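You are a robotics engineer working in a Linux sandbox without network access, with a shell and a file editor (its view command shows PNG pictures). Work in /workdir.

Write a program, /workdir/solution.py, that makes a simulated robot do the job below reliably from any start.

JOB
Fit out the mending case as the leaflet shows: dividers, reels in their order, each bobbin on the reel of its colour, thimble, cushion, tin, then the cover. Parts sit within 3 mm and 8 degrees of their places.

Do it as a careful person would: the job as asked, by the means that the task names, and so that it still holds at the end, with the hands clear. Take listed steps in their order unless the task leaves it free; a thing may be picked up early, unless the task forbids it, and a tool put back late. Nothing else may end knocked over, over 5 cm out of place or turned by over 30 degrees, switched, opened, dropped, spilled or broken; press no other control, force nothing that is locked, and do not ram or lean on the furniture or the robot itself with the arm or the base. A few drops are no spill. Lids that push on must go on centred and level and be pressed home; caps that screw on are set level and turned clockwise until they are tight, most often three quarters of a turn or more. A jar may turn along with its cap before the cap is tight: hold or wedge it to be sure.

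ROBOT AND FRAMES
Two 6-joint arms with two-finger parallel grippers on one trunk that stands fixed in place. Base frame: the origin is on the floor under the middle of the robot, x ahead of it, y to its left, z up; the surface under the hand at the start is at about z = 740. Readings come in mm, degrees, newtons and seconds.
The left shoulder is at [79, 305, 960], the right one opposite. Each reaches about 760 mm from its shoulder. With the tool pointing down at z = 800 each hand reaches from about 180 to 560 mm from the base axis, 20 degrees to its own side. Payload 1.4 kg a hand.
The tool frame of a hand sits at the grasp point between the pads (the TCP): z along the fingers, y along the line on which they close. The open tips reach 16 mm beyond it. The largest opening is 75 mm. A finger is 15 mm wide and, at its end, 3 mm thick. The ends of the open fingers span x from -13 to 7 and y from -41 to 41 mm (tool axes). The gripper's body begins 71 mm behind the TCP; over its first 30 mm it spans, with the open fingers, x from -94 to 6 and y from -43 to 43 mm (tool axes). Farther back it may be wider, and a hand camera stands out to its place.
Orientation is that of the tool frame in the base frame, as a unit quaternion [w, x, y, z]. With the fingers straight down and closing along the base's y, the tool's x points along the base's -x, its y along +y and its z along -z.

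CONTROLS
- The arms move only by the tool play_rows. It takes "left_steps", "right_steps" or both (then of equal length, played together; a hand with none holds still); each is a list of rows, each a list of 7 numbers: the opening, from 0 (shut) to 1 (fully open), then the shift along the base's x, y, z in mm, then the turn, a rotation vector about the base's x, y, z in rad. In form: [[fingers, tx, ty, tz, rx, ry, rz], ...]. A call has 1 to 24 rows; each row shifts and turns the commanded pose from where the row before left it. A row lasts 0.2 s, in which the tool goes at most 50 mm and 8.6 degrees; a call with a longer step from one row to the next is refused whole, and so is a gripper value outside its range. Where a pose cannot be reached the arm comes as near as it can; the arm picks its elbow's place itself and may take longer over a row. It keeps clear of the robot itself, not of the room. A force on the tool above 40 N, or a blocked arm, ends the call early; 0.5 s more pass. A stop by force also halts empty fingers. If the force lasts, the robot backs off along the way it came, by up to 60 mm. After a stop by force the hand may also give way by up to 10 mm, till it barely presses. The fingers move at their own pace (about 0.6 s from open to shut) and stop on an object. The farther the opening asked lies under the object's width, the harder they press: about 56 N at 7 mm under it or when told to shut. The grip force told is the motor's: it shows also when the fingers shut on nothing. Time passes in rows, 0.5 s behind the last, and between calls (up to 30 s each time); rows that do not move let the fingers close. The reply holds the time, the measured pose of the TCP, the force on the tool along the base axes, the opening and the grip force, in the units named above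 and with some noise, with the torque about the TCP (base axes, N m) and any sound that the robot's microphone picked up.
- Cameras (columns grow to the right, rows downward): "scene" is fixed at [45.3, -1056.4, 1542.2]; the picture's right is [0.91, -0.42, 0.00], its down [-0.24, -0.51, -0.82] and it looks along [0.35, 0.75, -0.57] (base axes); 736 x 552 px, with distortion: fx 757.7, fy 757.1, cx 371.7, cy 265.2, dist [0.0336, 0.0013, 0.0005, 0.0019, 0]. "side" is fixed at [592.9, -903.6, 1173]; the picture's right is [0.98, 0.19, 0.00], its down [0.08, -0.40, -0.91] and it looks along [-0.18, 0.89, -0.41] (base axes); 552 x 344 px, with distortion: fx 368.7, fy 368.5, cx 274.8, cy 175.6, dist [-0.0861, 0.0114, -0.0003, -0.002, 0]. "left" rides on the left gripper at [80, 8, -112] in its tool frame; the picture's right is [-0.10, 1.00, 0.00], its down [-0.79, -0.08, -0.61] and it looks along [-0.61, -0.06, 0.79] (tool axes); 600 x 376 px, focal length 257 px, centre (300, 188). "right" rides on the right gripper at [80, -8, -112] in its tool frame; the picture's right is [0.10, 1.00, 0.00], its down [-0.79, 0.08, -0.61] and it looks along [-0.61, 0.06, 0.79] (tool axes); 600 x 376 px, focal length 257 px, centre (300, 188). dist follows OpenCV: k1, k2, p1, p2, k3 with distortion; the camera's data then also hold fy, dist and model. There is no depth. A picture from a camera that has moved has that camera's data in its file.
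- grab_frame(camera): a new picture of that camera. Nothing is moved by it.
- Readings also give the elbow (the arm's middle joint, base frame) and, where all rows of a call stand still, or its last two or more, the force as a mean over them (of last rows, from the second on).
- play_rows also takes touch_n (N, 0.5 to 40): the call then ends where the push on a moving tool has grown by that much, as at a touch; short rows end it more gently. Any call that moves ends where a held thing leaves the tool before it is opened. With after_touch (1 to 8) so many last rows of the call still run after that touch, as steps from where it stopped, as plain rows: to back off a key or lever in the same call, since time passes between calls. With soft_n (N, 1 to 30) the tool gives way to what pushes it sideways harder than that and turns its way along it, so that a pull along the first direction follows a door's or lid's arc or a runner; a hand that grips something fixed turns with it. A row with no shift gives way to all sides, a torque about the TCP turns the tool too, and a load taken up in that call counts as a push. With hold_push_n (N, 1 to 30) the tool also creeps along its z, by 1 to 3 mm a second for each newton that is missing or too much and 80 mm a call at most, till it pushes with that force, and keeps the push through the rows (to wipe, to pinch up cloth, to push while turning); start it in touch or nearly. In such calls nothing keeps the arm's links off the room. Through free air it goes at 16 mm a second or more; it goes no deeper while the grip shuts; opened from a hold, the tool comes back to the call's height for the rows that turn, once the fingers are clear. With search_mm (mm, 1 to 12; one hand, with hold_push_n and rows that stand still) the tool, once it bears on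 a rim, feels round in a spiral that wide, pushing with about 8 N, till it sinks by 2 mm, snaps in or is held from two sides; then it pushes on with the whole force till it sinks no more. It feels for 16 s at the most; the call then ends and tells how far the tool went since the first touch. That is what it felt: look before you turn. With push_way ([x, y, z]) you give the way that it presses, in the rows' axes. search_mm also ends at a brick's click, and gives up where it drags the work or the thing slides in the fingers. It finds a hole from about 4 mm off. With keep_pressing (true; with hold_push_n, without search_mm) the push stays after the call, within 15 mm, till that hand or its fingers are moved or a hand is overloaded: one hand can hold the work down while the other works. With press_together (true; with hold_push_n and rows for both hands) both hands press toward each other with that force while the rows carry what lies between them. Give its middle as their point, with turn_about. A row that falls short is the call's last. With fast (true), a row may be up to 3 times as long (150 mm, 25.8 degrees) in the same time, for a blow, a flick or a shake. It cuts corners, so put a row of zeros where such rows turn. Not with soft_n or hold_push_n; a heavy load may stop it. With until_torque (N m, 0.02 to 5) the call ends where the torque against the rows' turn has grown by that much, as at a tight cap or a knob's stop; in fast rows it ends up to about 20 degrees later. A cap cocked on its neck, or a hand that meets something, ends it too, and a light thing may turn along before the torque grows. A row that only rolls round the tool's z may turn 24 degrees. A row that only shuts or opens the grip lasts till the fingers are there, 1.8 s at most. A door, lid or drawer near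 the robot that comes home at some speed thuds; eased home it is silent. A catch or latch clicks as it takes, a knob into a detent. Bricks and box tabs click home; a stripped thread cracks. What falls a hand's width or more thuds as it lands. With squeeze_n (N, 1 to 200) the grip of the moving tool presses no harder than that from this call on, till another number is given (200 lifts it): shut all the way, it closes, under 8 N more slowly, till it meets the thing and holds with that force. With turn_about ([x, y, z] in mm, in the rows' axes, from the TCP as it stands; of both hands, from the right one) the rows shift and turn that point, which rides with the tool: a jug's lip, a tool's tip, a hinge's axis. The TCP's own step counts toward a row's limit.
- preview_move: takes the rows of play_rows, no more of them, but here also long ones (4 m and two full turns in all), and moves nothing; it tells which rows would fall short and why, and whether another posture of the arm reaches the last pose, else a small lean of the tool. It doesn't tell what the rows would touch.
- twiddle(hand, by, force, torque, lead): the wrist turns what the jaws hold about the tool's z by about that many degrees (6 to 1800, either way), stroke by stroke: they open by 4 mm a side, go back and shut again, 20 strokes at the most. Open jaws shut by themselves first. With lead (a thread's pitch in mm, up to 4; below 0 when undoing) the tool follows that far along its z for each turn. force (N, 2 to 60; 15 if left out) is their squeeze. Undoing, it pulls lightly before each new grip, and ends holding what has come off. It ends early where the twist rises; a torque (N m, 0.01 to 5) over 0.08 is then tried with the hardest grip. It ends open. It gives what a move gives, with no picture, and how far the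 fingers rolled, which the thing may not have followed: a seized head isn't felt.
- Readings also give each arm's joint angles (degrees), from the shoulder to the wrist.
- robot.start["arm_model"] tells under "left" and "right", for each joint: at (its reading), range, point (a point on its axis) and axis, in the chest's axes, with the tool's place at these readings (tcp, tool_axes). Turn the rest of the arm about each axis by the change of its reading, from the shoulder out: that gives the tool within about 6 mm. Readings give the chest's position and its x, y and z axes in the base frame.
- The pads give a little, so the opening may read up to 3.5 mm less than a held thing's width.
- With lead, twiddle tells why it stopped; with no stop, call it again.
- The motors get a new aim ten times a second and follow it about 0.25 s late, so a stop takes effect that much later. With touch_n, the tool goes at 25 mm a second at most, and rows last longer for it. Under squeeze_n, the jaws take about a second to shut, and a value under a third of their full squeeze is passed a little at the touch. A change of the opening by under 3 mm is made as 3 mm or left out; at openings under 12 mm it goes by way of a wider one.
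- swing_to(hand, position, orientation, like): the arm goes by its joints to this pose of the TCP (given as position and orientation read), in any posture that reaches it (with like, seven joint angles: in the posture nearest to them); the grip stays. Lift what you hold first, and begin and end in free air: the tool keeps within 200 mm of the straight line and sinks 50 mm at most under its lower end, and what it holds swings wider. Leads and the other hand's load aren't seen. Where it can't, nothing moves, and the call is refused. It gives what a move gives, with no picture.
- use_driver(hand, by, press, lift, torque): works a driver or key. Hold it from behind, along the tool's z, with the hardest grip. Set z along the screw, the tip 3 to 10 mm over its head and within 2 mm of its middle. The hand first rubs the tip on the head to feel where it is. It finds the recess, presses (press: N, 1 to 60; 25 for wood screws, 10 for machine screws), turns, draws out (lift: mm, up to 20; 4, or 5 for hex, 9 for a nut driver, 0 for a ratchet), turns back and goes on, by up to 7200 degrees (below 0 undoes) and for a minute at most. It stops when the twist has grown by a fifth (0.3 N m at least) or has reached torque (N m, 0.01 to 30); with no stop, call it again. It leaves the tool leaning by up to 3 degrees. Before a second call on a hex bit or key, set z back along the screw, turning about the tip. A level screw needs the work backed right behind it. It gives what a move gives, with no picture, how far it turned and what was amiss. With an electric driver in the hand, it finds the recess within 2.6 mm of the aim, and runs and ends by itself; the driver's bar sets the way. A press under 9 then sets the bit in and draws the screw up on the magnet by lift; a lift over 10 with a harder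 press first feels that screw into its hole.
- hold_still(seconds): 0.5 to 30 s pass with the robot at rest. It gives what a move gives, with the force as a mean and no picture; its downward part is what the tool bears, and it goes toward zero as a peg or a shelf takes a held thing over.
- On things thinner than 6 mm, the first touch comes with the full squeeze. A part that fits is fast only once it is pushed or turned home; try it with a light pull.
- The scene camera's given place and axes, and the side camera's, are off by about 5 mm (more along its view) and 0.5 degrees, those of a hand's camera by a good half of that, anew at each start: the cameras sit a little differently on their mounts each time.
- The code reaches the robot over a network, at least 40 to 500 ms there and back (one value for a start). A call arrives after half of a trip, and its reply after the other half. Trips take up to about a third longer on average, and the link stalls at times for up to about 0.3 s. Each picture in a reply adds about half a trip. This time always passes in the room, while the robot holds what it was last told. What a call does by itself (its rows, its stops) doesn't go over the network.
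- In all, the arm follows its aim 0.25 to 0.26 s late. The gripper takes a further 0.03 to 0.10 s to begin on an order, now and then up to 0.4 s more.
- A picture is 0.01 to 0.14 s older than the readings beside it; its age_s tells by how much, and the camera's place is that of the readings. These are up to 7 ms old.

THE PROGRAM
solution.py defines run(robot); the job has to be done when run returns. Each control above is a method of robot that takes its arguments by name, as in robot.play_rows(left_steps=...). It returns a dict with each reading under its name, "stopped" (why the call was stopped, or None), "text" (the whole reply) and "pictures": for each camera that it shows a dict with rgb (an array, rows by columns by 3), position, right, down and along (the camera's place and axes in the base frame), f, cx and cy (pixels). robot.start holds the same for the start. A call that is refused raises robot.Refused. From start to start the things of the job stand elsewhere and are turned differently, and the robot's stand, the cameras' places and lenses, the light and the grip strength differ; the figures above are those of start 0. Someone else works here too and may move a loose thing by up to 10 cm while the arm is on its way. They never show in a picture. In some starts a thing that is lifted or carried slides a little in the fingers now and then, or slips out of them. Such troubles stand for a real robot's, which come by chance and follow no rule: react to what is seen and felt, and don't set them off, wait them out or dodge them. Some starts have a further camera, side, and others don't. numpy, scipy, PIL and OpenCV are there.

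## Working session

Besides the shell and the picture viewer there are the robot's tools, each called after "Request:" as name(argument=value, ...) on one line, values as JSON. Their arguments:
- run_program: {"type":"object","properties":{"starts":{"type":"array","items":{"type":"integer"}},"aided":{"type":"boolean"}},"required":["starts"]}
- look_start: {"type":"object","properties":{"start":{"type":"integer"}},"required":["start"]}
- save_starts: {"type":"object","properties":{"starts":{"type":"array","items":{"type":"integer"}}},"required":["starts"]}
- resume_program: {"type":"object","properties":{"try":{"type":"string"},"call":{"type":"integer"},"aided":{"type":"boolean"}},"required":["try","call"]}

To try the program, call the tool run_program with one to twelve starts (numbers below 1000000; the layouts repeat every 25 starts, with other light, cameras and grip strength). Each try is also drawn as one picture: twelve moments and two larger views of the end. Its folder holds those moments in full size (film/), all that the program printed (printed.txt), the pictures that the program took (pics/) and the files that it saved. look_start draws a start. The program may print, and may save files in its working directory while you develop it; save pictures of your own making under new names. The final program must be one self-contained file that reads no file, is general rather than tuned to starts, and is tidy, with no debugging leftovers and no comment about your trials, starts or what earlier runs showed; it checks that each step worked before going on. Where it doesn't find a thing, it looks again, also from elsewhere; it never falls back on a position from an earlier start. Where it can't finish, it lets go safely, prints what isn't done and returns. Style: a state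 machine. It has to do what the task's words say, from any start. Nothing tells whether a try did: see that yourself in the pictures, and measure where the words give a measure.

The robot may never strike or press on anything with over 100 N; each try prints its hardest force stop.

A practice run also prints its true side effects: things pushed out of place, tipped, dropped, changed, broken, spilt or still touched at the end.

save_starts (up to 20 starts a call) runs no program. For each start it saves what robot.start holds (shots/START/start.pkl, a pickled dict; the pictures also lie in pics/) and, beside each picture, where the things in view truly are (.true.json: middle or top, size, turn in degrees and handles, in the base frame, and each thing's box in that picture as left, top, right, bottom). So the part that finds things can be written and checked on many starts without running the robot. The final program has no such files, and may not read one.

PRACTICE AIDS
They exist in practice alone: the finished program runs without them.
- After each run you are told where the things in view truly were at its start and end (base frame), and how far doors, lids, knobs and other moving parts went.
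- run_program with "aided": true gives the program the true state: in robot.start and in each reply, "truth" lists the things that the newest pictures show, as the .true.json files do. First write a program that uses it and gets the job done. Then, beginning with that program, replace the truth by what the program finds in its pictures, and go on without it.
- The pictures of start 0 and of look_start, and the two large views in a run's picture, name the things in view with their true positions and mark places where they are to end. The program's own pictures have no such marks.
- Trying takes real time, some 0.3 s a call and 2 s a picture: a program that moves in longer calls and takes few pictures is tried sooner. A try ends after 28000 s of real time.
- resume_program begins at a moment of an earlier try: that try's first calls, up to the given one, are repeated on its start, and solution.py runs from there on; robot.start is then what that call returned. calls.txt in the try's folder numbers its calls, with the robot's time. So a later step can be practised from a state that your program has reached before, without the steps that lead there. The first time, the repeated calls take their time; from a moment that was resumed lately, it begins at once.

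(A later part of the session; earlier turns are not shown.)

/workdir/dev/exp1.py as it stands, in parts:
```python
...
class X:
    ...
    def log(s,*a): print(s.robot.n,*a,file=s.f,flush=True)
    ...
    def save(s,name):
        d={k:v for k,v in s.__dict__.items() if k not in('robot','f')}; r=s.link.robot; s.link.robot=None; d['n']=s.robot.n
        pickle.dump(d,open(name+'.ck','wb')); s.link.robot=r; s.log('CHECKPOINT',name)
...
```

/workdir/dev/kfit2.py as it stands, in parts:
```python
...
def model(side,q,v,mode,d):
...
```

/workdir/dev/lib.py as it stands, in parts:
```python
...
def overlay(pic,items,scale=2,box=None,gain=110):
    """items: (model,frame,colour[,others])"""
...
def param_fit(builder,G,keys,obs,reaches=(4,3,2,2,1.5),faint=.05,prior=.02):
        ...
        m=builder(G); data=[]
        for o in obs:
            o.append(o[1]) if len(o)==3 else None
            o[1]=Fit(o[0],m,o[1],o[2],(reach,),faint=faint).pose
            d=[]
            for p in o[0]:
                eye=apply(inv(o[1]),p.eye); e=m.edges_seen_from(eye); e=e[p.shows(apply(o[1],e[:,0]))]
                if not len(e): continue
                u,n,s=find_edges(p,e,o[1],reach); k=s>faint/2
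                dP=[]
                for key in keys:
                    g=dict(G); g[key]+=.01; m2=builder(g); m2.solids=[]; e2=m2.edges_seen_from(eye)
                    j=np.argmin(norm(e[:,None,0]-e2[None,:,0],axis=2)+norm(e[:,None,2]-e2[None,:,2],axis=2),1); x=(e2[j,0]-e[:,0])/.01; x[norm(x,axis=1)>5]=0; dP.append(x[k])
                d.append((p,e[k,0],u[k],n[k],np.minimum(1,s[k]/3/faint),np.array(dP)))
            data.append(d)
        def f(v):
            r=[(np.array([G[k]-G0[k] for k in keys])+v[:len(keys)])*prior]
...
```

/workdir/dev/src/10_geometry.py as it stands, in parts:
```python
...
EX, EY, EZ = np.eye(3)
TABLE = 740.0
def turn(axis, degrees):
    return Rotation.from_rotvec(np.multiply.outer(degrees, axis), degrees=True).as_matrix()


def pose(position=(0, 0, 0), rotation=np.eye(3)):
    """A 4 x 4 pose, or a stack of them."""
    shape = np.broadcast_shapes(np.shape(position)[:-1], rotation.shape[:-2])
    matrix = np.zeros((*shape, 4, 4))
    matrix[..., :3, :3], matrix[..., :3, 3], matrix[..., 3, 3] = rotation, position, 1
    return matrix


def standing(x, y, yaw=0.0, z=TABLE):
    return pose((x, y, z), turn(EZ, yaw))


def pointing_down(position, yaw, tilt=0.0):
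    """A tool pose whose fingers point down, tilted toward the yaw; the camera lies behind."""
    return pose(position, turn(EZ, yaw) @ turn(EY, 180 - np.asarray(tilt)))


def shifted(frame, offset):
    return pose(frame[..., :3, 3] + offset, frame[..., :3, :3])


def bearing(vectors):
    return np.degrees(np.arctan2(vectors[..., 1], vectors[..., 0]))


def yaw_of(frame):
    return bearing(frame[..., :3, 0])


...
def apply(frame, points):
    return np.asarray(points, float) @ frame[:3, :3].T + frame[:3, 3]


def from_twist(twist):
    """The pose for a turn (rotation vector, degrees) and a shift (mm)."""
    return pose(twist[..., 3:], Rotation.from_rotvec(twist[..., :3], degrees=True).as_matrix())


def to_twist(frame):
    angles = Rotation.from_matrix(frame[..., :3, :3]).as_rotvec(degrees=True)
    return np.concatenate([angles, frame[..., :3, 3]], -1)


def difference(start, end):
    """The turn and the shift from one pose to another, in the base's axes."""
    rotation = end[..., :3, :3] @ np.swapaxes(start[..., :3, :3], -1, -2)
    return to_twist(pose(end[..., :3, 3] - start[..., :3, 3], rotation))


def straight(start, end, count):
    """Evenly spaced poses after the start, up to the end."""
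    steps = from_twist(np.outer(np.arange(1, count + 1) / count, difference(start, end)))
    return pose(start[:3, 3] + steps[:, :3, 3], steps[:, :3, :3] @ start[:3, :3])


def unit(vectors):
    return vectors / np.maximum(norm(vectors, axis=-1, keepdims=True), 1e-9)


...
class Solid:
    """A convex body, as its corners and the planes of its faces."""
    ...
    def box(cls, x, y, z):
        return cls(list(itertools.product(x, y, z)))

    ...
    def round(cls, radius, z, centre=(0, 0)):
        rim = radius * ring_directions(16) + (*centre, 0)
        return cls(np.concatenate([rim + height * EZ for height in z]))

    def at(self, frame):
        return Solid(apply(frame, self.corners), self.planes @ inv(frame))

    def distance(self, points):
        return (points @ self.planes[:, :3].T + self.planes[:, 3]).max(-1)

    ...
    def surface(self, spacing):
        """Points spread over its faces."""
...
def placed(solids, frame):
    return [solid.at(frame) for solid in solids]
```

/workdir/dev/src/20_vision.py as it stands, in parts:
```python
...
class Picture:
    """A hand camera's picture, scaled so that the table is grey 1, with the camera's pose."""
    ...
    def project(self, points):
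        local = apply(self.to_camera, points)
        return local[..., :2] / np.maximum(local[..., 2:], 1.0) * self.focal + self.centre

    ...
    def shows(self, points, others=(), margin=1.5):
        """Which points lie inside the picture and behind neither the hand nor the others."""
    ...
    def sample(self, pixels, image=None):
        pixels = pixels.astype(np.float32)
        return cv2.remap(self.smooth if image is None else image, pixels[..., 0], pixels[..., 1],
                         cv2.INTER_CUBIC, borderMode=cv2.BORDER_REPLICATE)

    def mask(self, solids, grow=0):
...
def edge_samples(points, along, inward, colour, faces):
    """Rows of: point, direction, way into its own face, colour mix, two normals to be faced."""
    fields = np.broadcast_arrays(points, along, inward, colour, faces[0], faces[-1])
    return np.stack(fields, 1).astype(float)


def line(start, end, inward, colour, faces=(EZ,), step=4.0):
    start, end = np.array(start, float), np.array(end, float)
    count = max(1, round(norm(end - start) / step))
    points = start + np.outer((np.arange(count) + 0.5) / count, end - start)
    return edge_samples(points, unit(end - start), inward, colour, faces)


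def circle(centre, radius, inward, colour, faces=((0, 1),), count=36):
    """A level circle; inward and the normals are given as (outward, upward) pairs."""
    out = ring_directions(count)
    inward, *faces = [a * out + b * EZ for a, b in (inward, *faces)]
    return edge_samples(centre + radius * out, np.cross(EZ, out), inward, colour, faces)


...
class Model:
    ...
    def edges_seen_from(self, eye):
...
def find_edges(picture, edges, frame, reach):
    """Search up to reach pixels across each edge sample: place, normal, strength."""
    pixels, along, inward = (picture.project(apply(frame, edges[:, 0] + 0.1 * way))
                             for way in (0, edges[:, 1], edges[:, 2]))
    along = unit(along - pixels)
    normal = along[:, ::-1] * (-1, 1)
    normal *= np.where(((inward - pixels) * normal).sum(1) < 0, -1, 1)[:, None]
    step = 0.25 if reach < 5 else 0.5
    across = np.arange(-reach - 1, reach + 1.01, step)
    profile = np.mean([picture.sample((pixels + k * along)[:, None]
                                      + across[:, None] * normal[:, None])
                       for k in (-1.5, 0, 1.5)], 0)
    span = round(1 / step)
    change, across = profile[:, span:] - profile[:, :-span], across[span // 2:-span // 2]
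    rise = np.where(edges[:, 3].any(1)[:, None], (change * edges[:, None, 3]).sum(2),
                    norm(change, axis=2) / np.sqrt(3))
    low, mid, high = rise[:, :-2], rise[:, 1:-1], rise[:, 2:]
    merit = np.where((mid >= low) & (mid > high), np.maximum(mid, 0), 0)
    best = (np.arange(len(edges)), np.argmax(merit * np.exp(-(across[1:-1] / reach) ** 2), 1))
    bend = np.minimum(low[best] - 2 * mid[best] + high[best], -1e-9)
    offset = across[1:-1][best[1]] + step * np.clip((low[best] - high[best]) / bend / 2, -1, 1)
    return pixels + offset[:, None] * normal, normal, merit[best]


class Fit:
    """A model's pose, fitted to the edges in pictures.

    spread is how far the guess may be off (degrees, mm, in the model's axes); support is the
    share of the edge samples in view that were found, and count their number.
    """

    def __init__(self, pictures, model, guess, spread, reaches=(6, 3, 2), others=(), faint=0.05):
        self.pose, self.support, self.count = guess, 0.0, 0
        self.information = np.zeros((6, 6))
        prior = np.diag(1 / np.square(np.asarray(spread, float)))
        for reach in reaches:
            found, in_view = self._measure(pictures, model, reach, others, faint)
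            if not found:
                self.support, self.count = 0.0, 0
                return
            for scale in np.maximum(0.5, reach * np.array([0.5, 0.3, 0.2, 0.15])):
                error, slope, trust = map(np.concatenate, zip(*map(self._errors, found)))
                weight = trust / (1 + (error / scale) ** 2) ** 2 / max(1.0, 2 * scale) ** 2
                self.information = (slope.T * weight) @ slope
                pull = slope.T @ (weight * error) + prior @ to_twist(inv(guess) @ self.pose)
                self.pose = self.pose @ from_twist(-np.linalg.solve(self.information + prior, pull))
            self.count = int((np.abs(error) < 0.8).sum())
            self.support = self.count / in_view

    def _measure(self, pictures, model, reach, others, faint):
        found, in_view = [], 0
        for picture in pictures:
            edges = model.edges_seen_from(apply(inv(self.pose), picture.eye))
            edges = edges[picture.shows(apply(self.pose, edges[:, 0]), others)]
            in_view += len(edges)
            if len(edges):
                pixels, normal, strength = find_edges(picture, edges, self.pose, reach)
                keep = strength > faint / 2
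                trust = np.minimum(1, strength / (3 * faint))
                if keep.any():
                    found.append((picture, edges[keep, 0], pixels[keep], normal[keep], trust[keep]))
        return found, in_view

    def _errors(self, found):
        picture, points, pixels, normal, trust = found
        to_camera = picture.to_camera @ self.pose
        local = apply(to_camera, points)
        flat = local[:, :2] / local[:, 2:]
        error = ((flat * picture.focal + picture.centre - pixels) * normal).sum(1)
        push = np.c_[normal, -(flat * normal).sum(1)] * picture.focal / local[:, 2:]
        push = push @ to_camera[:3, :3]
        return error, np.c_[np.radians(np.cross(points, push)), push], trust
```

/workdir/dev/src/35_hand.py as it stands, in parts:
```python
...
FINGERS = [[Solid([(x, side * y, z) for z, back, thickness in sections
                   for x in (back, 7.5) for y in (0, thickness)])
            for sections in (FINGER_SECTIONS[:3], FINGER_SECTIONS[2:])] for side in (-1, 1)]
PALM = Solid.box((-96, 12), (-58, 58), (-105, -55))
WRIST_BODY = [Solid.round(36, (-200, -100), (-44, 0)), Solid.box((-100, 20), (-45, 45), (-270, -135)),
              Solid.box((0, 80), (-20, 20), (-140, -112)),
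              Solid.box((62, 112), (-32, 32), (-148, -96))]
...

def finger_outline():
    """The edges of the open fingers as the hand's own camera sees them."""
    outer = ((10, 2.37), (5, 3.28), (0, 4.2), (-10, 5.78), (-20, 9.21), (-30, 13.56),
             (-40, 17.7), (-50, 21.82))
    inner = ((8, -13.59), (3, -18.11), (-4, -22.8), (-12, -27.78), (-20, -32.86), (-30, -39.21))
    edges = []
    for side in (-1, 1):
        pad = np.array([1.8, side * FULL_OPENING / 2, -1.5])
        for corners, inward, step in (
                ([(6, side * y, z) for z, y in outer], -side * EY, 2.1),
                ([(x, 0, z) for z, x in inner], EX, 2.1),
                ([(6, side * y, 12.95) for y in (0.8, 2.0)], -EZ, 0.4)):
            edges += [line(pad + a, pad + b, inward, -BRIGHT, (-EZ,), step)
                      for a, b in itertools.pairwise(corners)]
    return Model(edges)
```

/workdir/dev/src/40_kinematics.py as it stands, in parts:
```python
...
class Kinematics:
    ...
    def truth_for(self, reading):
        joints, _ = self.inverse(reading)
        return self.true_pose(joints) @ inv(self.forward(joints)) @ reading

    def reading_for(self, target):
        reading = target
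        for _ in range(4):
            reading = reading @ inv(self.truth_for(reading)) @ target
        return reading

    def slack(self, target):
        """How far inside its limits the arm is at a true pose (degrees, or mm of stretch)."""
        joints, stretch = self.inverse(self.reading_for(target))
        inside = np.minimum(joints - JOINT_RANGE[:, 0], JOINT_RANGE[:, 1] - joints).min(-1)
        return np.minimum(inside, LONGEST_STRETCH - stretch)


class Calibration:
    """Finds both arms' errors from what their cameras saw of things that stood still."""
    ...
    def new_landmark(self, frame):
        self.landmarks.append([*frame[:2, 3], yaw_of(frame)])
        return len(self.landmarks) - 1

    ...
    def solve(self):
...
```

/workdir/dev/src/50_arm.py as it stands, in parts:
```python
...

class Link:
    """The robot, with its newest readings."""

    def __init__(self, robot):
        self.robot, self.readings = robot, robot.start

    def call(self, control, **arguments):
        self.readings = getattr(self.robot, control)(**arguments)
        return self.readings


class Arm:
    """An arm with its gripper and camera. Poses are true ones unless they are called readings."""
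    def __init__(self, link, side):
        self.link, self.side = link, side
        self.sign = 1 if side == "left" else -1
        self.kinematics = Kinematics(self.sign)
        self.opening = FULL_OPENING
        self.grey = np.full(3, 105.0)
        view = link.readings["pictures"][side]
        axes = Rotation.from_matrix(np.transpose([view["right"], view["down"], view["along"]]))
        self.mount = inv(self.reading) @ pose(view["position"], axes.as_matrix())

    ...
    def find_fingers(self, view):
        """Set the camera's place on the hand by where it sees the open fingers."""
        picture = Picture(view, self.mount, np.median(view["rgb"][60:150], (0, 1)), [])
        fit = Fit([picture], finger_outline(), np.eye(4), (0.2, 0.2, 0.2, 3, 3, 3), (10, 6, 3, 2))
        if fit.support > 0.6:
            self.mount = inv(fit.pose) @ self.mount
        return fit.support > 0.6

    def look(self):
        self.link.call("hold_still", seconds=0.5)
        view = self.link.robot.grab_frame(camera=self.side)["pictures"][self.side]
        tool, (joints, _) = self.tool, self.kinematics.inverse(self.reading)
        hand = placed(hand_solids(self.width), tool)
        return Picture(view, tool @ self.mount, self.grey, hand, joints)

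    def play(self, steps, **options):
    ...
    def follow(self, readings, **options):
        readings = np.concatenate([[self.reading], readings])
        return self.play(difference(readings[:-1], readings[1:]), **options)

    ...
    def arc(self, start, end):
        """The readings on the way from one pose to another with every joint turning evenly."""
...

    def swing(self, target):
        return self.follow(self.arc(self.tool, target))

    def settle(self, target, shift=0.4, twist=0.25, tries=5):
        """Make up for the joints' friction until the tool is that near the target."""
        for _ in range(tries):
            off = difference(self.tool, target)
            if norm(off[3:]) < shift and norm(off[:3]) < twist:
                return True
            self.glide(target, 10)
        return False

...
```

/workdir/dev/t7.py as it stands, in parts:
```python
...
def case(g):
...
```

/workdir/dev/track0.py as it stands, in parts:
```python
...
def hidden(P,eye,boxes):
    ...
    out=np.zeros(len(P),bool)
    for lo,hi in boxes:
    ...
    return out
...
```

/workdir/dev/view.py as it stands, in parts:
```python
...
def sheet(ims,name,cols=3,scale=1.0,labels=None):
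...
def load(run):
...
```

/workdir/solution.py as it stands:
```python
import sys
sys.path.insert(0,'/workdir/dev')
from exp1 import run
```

```bash
cd /workdir/dev; python3 - <<'E'
p='src/35_hand.py'; s=open(p).read()
a=s.index('WRIST_BODY = '); b=s.index('def finger_outline')
s=s[:a]+'''WRIST_BODY = [Solid.round(36, (-135, -100), (-44, 0)), Solid.round(84, (-205, -130), (-44, 0)),
              Solid.round(50, (-280, -205), (-44, 0)), Solid.box((-10, 80), (-14, 14), (-135, -108)),
              Solid.box((66, 104), (-22, 22), (-140, -102))]
FINGER_POINTS = [np.concatenate([tip.surface(5), root.surface(11)]) for tip, root in FINGERS]
BODY_POINTS = np.concatenate([solid.surface(18) for solid in (PALM, *WRIST_BODY)])


def hand_solids(opening):
    return [PALM] + [solid.at(pose(side * opening / 2 * EY))
                     for side, finger in zip((-1, 1), FINGERS) for solid in finger]


def hand_points(opening):
    return np.concatenate([BODY_POINTS, *(finger + side * opening / 2 * EY
                                          for side, finger in zip((-1, 1), FINGER_POINTS))])


'''+s[b:]
open(p,'w').write(s)
p='src/10_geometry.py'; s=open(p).read()
s+='''

def clearance(frames, points, solids, enough=30.0):
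    """For each of the frames, how near the points that it carries come to the solids."""
    frames = np.reshape(frames, (-1, 4, 4))
    least = np.full(len(frames), enough)
    cloud = np.einsum("nij,pj->npi", frames[:, :3, :3], points, optimize=True) + frames[:, None, :3, 3]
    low, high = cloud.min(1) - enough, cloud.max(1) + enough
    for solid in solids:
        near = ((low < solid.corners.max(0)) & (high > solid.corners.min(0))).all(1)
        for k in np.flatnonzero(near):
            least[k] = min(least[k], solid.distance(cloud[k]).min())
    return least
'''
s=s.replace("return (points @ self.planes[:, :3].T + self.planes[:, 3]).max(-1)","return (self.planes[:, :3] @ points.T + self.planes[:, 3:]).max(0)")
open(p,'w').write(s)
p='src/50_arm.py'; s=open(p).read()
s=s.replace('''class Link:''','''class Setback(Exception):
    """A step did not go as planned."""


class Link:''')
s=s.replace('''        self.grey = np.full(3, 105.0)
''','''        self.load = np.zeros((0, 3))
        self.rest = pointing_down((250, 450 * self.sign, 950), 35 * self.sign)
        self.grey = None
''')
s=s.replace('''        hand = placed(hand_solids(self.width), tool)
        return Picture(view, tool @ self.mount, self.grey, hand, joints)
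''','''        if self.grey is None:
            self.grey = table_grey(Picture(view, tool @ self.mount, 1.0, []))
        hand = placed(hand_solids(self.width), tool)
        return Picture(view, tool @ self.mount, self.grey, hand, joints)
''')
a=s.index('    def swing(self'); b=s.index('    def settle(')
s=s[:a]+'''    def room(self, tools, obstacles, opening=None):
        """How much room the hand and its load have at each of these poses."""
        points = hand_points(self.opening if opening is None else opening)
        return clearance(tools, np.concatenate([points, self.load]), obstacles)

    def raised(self, tool, rise):
        """The pose so much higher, and nearer to the shoulder where the reach demands it."""
        inward = unit((self.kinematics.shoulder - tool[:3, 3]) * (1, 1, 0))
        poses = shifted(tool, rise * EZ + np.outer(np.arange(0, rise + 1, 5), inward))
        return poses[np.argmax(np.minimum(self.kinematics.slack(poses), 0))]

    def route(self, target, obstacles):
        """The readings on the lowest way to the target that keeps clear of the obstacles."""
        start = self.tool
        needed = min(18, *(self.room([start, target], obstacles) - 1.5))
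        middle = pointing_down((330, 230 * self.sign, 940), 0, 10)
        rises = sorted(itertools.product(range(0, 151, 30), repeat=2), key=sum)
        for by_way_of, (first, last) in itertools.product(([], [middle]), rises):
            stops = [self.raised(start, first), *by_way_of, self.raised(target, last)]
            legs = [self.arc(*pair) for pair in itertools.pairwise(stops)]
            if first:
                legs.insert(0, self.kinematics.reading_for(straight(start, stops[0], first // 30)))
            if last:
                legs.append(self.kinematics.reading_for(straight(stops[-1], target, last // 30)))
            path = np.concatenate(legs)
            tools = np.concatenate([[start], self.kinematics.truth_for(path)])
            if all(self.room(straight(a, b, 3), obstacles).min() >= needed
                   for a, b in itertools.pairwise(tools)):
                return path
        raise Setback(f"the {self.side} hand has no free way")

    def travel(self, target, obstacles):
        if not self.follow(self.route(target, obstacles)):
            raise Setback(f"the {self.side} hand was stopped on its way")

    def viewpoint(self, point, obstacles, swivel=0.0, tilt=0.0, distance=260.0):
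        """The pose nearest to the wished one that shows the point above the fingertips."""
        wishes = np.array(list(itertools.product(range(-30, 31, 15), range(-10, 46, 5),
                                                 range(0, 301, 20))))
        wishes = wishes[np.argsort(np.abs(wishes - (0, tilt, 0)) @ (0.7, 1, 0.3), kind="stable")]
        yaws = bearing(point - self.kinematics.shoulder) + swivel + wishes[:, 0]
        ahead = self.mount[:3, 3] + np.outer(distance + wishes[:, 2], turn(EY, -15) @ EZ)
        tools = pointing_down(point, yaws, wishes[:, 1]) @ pose(-ahead)
        for tool in tools[self.kinematics.slack(tools) > 3]:
            if self.room(tool, obstacles)[0] > 20:
                return tool
        raise Setback(f"the {self.side} hand has nowhere to look from")

'''+s[b:]
open(p,'w').write(s)
E
cat > src/45_search.py <<'E'
# ---------------------------------------------------------------- searching the table

CELL = 3.0
GRID = np.stack(np.meshgrid(np.arange(130, 990, CELL), np.arange(-690, 690, CELL), [TABLE],
                            indexing="ij"), -1)[:, :, 0]


def table_grey(picture):
    """The table's colour, from the middle of the table."""
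    points = GRID[::3, ::3].reshape(-1, 3)
    points = points[(np.abs(points[:, :2] - (500, 0)) < (110, 450)).all(1)]
    pixels = picture.project(points[picture.shows(points)])
    colours = picture.sample(pixels[None, pixels[:, 1] < 140])[0]
    grey = np.ones(3)
    for tolerance in (0.3, 0.1, 0.04):
        scaled = colours / grey
        grey = np.median(colours[np.ptp(scaled, axis=1) < tolerance * scaled.mean(1)], 0)
    return grey


def shades(colours):
    """Warmth, greenness and brightness, each as a logarithm that is 0 on the table."""
    red, green, blue = np.moveaxis(np.log(np.maximum(colours, 0.06)), -1, 0)
    return red - blue, green - (red + blue) / 2, (red + green + blue) / 3


def wood_map(picture):
    warmth, _, brightness = shades(picture.smooth)
    return np.clip((warmth - 0.17) / 0.1, -1, 1) * (brightness > -1.8)


def top_view(picture, image, height=0.0, others=()):
    """An image of that picture seen from above, at a height over the table; 0 where hidden."""
    image = np.where(picture.mask([*picture.hand, *others], 3), 0, image).astype(np.float32)
    pixels = picture.project(GRID + height * EZ).clip(-9, 9999).astype(np.float32)
    return cv2.remap(image, pixels[..., 0], pixels[..., 1], cv2.INTER_LINEAR)


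def peaks(score, count, apart):
    """The grid cells with the highest scores that lie that far apart."""
    score, cells = score.copy(), []
    for _ in range(count):
        cell = np.unravel_index(np.argmax(score), score.shape)
        if score[cell] > 0:
            cells.append(cell)
            score[norm(GRID - GRID[cell], axis=2) < apart] = 0
    return cells


def find_rectangles(view, half_x, half_y, count=3, yaws=np.arange(-90, 90, 6)):
    """The poses at which a top view is high within a rectangle and low around it."""
    steps = int((np.hypot(half_x, half_y) + 30) / CELL)
    offsets = CELL * np.stack(np.mgrid[-steps:steps + 1, -steps:steps + 1], -1)
    scores = []
    for yaw in yaws:
        outside = (np.abs(offsets @ turn(EZ, yaw)[:2, :2]) - (half_x, half_y)).max(2)
        inner, border = outside < 0, (outside > 6) & (outside < 28)
        kernel = inner / inner.sum() - 0.8 * border / border.sum()
        scores.append(cv2.filter2D(view, -1, kernel, borderType=cv2.BORDER_CONSTANT))
    scores = np.array(scores)
    return [standing(*GRID[cell][:2], yaws[np.argmax(scores[:, cell[0], cell[1]])])
            for cell in peaks(scores.max(0), count, 45)]


def either_way(frames):
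    return [frame @ standing(0, 0, yaw, 0) for frame in frames for yaw in (0, 180)]


def find_case(picture, model, slant):
    """Look for the case all over a picture whose camera pose may be off by slant degrees."""
    guesses = either_way(find_rectangles(top_view(picture, wood_map(picture), 16), 133, 78))
    spread = (slant, slant, 5, 15, 15, 3 * slant)
    fits = sorted((Fit([picture], model, guess, spread, (20, 12, 8, 4, 2)) for guess in guesses),
                  key=lambda fit: -fit.count)
    if not fits or fits[0].support < 0.75 or fits[0].count < 120:
        return None
    other_way = Fit([picture], model, either_way([fits[0].pose])[1], spread, (3, 2))
    return fits[0] if other_way.support < fits[0].support - 0.06 else None
E
cat > exp2.py <<'E'
from exp1 import *
ROBOT=[Solid.box((-200,168),(-435,435),(785,852)),*(Solid.round(55,(850,1000),(60,y)) for y in(-300,300))]
UNKNOWN=[*ROBOT,Solid.box((150,1000),(-700,700),(700,830)),Solid.box((0,400),(-700,700),(0,400)).at(pose((575,0,TABLE),turn(EY,30)))]
def run(robot):
    x=X(robot); x.L,x.R=Arm(x.link,'left'),Arm(x.link,'right'); arms=(x.L,x.R); x.T=robot.start.get('truth')
    for a in arms: x.log(a.find_fingers(robot.start['pictures'][a.side]))
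    x.cal=Calibration(list(arms)); x.case=None; x.pics=[]
    def look(a,tag):
        p=a.look(); x.pics.append((x.robot.n,a.side,tag)); return p
    x.L.travel(x.L.rest,UNKNOWN)
    for a in(x.R,x.L):
        a.travel(a.viewpoint(np.array([520,0,TABLE]),UNKNOWN,0,10,340),UNKNOWN)
        for k,view in enumerate([None,(0,5,260),(55,0,260),(25,25,280),(-25,25,280),(-55,0,260),(0,30,380)]):
            if view: a.travel(a.viewpoint(x.case[:3,3],UNKNOWN,*view),UNKNOWN)
            p=look(a,'cal'); t=time.process_time(); f=None
            if k>1:
                f=Fit([p],CASE,x.case,[1,1,1,5,5,4],(12,8,4,2))
                if f.support<.75 or f.count<120: x.log('lost',f.support,f.count); f=None
            f=f or find_case(p,CASE,3 if k<2 else 1)
            if f is None: x.log(a.side,'none'); continue
            if x.case is None or norm(difference(x.case,f.pose)[3:5])>(40 if k==0 else 15): mark=x.cal.new_landmark(f.pose); x.log('new landmark',f.pose[:3,3],yaw_of(f.pose))
            else: x.log(a.side,round(f.support,2),f.count,difference(x.case,f.pose))
            x.cal.add(mark,a,p,f); x.cal.solve(); x.case=standing(*x.cal.landmarks[mark])
        for i,px in enumerate((660,480,300)):
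            for py in (100,290,480)[::(-1)**i]:
                a.travel(a.viewpoint(np.array([px,py*a.sign,TABLE]),UNKNOWN,0,(15,5,0)[i],280),UNKNOWN); look(a,'survey')
        a.travel(a.rest,UNKNOWN)
    x.log(x.cal.landmarks,'cpu',time.process_time()); x.save('survey')
import time
E
echo "import sys
sys.path.insert(0,'/workdir/dev')
from exp2 import run" > ../solution.py
cat > fake.py <<'E'
"""kinematic stand-in for smoke tests: perfect moves, stale pictures"""
import pickle,numpy as np
from scipy.spatial.transform import Rotation as Ro
class Fake:
    class Refused(Exception): pass
    def __init__(s,st): s.start=pickle.load(open(f'/workdir/shots/{st}/start.pkl','rb')); s.r={k:v for k,v in s.start.items() if k!='pictures'}; s.r['stopped']=None; s.t=0
    def play_rows(s,**k):
        for side in('left','right'):
            for row in k.get(side+'_steps',[]):
                assert np.linalg.norm(row[1:4])<=50 and np.linalg.norm(row[4:])<=.15,row
                s.t+=.2; s.r[side+'_position']=np.add(s.r[side+'_position'],row[1:4]); s.r[side+'_width']=row[0]*75
                q=(Ro.from_rotvec(row[4:])*Ro.from_quat(np.roll(s.r[side+'_orientation'],-1))).as_quat(); s.r[side+'_orientation']=np.roll(q,1)
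        return dict(s.r)
    def hold_still(s,**k): return dict(s.r)
    def grab_frame(s,camera): return {'pictures':{camera:s.start['pictures'][camera]}}
E
mkdir -p /tmp/w; cd /tmp/w; time python3 -c "
import sys; sys.path.insert(0,'/workdir/dev')
from exp2 import *
import fake,time
r=fake.Fake(2); l=Link(r); A=[Arm(l,s) for s in('left','right')]; print(len(hand_points(30)))
for a in A:
  for pt,v in [((520,0),(0,10,340)),((690,160),(55,0,260)),((690,160),(-55,0,260)),((660,480*a.sign),(0,15,280)),((300,100*a.sign),(0,0,280)),((300,290*a.sign),(0,0,280))]:
    t=time.time(); P=a.viewpoint(np.array([*pt,TABLE]),UNKNOWN,*v); t1=time.time(); a.travel(P,UNKNOWN); print(P[:3,3],P[:3,2],round(t1-t,2),round(time.time()-t1,2),r.t)
for st in (2,5,9,14):
  r=fake.Fake(st); a=Arm(Link(r),'right'); p=a.look(); t=time.time(); f=find_case(p,CASE,3); print(a.grey,f and (f.pose[:3,3],yaw_of(f.pose),f.support,f.count),time.time()-t)
"
```

```text
1329
[462.92  28.31 947.32] [ 0.22 -0.14 -0.97] 0.02 0.01 1.0
[593.9  101.62 878.21] [ 0.57  0.3  -0.77] 0.02 0.02 2.8000000000000003
[605.65 215.38 909.73] [ 0.4  -0.3  -0.87] 0.02 0.02 4.600000000000001
[592.85 452.06 881.45] [ 0.48  0.14 -0.87] 0.02 0.01 6.000000000000003
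[301.42  89.1  898.67] [ 0. -0. -1.] 0.02 0.01 8.600000000000001
[307.75 282.2  898.67] [ 0. -0. -1.] 0.02 0.01 9.599999999999998
[462.12 -28.06 948.08] [ 0.22  0.14 -0.97] 0.02 0.01 10.599999999999994
[589.27  -5.93 908.29] [ 0.34  0.62 -0.71] 0.02 0.01 11.79999999999999
[498.14 130.51 908.29] [ 0.69  0.14 -0.71] 0.02 0.01 13.199999999999985
[ 592.35 -451.23  882.04] [ 0.48 -0.14 -0.87] 0.01 0.05 16.599999999999973
[300.75 -88.81 899.55] [ 0.  0. -1.] 0.01 0.01 19.199999999999964
[ 307.4  -281.57  899.55] [ 0.  0. -1.] 0.02 0.01 20.19999999999996
[144.4  148.31 146.24] (array([433.72,  32.93, 747.19]), np.float64(-89.71439079190061), 0.9858823529411764, 419) 0.44963717460632324
[103.41 101.87  98.06] (array([373.83, 430.78, 742.17]), np.float64(-100.02862229497264), 0.8066298342541437, 146) 0.4275059700012207
[ 99.73 103.92 100.24] (array([520.51, 102.41, 741.11]), np.float64(4.085213469135247), 0.925, 222) 0.4714024066925049
[128.92 130.37 133.64] (array([569.01, 110.77, 745.51]), np.float64(130.8478118774951), 0.8311111111111111, 187) 0.49390077590942383
real	0m2.915s
user	0m2.969s
sys	0m0.098s
```

```bash
cd /tmp/w; cat > /workdir/dev/t13.py <<'E'
from exp2 import *
import fake,json
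ims=[]
for st in range(25):
  T=[t for t in json.load(open(f'/workdir/shots/{st}/pics/000_scene.true.json'))['things'] if t['name']=='mending case']
  for side in('left','right'):
    r=fake.Fake(st); a=Arm(Link(r),side); p=a.look(); f=find_case(p,CASE,3)
    if f and T:
        d=difference(standing(*T[0]['centre'][:2],T[0]['yaw']),f.pose); bad=norm(d[3:])>50 or norm(d[:3])>10
        if bad: ims.append(overlay(p,[(CASE,f.pose,(0,255,0))],1))
        print(st,side,'BAD' if bad else '',round(f.support,2),f.count,end=' | ')
if ims: sheet(ims,'a',3)
E
cd /workdir/dev; python3 t13.py
```

```text
0 right  1.0 181 | Traceback (most recent call last):
  File "/workdir/dev/t13.py", line 7, in <module>
    r=fake.Fake(st); a=Arm(Link(r),side); p=a.look(); f=find_case(p,CASE,3)
                                            ~~~~~~^^
  File "/workdir/dev/src/50_arm.py", line 65, in look
    self.grey = table_grey(Picture(view, tool @ self.mount, 1.0, []))
                ~~~~~~~~~~^^^^^^^^^^^^^^^^^^^^^^^^^^^^^^^^^^^^^^^^^^^
  File "/workdir/dev/src/45_search.py", line 13, in table_grey
    colours = picture.sample(pixels[None, pixels[:, 1] < 140])[0]
              ~~~~~~~~~~~~~~^^^^^^^^^^^^^^^^^^^^^^^^^^^^^^^^^^
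  File "/workdir/dev/src/20_vision.py", line 51, in sample
    return cv2.remap(self.smooth if image is None else image, pixels[..., 0], pixels[..., 1],
           ~~~~~~~~~^^^^^^^^^^^^^^^^^^^^^^^^^^^^^^^^^^^^^^^^^^^^^^^^^^^^^^^^^^^^^^^^^^^^^^^^^
                     cv2.INTER_CUBIC, borderMode=cv2.BORDER_REPLICATE)
                     ^^^^^^^^^^^^^^^^^^^^^^^^^^^^^^^^^^^^^^^^^^^^^^^^^
cv2.error: OpenCV(4.12.0) /io/opencv/modules/imgproc/src/imgwarp.cpp:1703: error: (-215:Assertion failed) !_map1.empty() in function 'remap'
```

```bash
cd /workdir/dev; python3 - <<'E'
p='src/20_vision.py'; s=open(p).read()
s=s.replace('"""Rows of: point, direction, way into','"""Rows of: point, step to the next, way into')
s=s.replace("edge_samples(points, unit(end - start), inward","edge_samples(points, (end - start) / count, inward")
s=s.replace("    return edge_samples(centre + radius * out, np.cross(EZ, out), inward, colour, faces)","    along = np.cross(EZ, out) * 2 * np.pi * radius / count\n    return edge_samples(centre + radius * out, along, inward, colour, faces)")
s=s.replace('''each edge sample: place, normal, strength."""''','''each edge sample: place, normal, strength, worth."""''')
s=s.replace("    along = unit(along - pixels)\n","    worth = np.minimum(1, 4 * norm(along - pixels, axis=1))\n    along = unit(along - pixels)\n")
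s=s.replace("normal, merit[best]\n","normal, merit[best], worth\n")
a=s.index("class Fit:"); b=s.index("    def _errors")
s=s[:a]+'''class Fit:
    """A model's pose, fitted to the edges in pictures.

    spread is how far the guess may be off (degrees, mm, in the model's axes); support is the
    share of the edge samples in view that were found, and count their number.
    """

    def __init__(self, pictures, model, guess, spread, reaches=(6, 3, 2), others=(), faint=0.06):
        self.pose, self.support, self.count = guess, 0.0, 0.0
        self.information = np.zeros((6, 6))
        prior = np.diag(1 / np.square(np.asarray(spread, float)))
        for reach in reaches:
            found = [*self._measure(pictures, model, reach, others)]
            if not found:
                self.support = self.count = 0.0
                return
            strength, worth = (np.concatenate([each[k] for each in found]) for k in (4, 5))
            trust = worth * np.clip(strength / faint - 0.5, 0, 2.5) / 2.5
            for scale in np.maximum(0.5, reach * np.array([0.5, 0.3, 0.2, 0.15])):
                error, slope = map(np.concatenate, zip(*(self._errors(*f[:4]) for f in found)))
                weight = trust / (1 + (error / scale) ** 2) ** 2 / max(1.0, 2 * scale) ** 2
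                self.information = (slope.T * weight) @ slope
                pull = slope.T @ (weight * error) + prior @ to_twist(inv(guess) @ self.pose)
                self.pose = self.pose @ from_twist(-np.linalg.solve(self.information + prior, pull))
            self.count = worth[(np.abs(error) < 0.7) & (strength > faint)].sum()
            self.support = self.count / worth.sum()

    def _measure(self, pictures, model, reach, others):
        for picture in pictures:
            edges = model.edges_seen_from(apply(inv(self.pose), picture.eye))
            edges = edges[picture.shows(apply(self.pose, edges[:, 0]), others)]
            if len(edges):
                yield picture, edges[:, 0], *find_edges(picture, edges, self.pose, reach)

    def _errors(self, picture, points, pixels, normal):
        to_camera = picture.to_camera @ self.pose
        local = apply(to_camera, points)
        flat = local[:, :2] / local[:, 2:]
        error = ((flat * picture.focal + picture.centre - pixels) * normal).sum(1)
        push = np.c_[normal, -(flat * normal).sum(1)] * picture.focal / local[:, 2:]
        push = push @ to_camera[:3, :3]
        return error, np.c_[np.radians(np.cross(points, push)), push]
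'''
open(p,'w').write(s)
s=open('lib.py').read().replace("u,n,s=find_edges","u,n,s,_=find_edges"); open('lib.py','w').write(s)
s=open('t13.py').read().replace("p=a.look();","a.grey=np.array([120,120,118.]); p=a.look();"); open('t13.py','w').write(s)
E
sed -i 's/fits\[0\].support < 0.75 or fits\[0\].count < 120/fits[0].support < 0.5 or fits[0].count < 50/' src/45_search.py; python3 t13.py
```

```text
1 left  0.84 207.73121663321123 | 1 right  0.83 171.85733251447408 | 2 left  0.92 254.4429966995486 | 2 right  0.96 402.34082797167264 | 3 left  0.84 212.29515937104378 | 3 right  0.94 218.5548747654317 | 5 left  0.85 221.6551148986353 | 6 right  0.96 143.11960652643634 | 7 left  0.83 263.4993597218152 | 8 left  0.87 194.56050032233875 | 9 left  0.81 254.2284138701762 | 9 right  0.87 186.55788985491876 | 10 right  0.9 100.07745462434191 | 13 left  0.92 179.41780829277843 | 13 right  0.98 154.2281088331951 | 14 right  0.77 143.55654630792935 | 15 right  0.75 128.79598762281992 | 18 left  0.92 208.77873309096026 | 19 right  0.91 98.48884927665469 | 20 left  0.82 159.52327112980257 | 21 right  0.84 142.75922146871437 | 22 right  0.93 166.01720415142114 | 23 left  0.93 195.66589900685187 | 23 right  0.96 171.52048674375663 | 24 left  0.92 310.0532667018873 | 24 right  0.97 313.4799480480802 | 
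```

```bash
cd /workdir/dev; sed -i 's/fits\[0\].support < 0.5 or fits\[0\].count < 50/fits[0].support < 0.7 or fits[0].count < 80/' src/45_search.py; sed -i 's/f.support<.75 or f.count<120/f.support<.7 or f.count<80/' exp2.py
cat > ../solution.py <<'E'
import os,sys
os.environ['OMP_NUM_THREADS']=os.environ['OPENBLAS_NUM_THREADS']='1'
sys.path.insert(0,'/workdir/dev')
from exp2 import run
E
```

```text
(no output)
```

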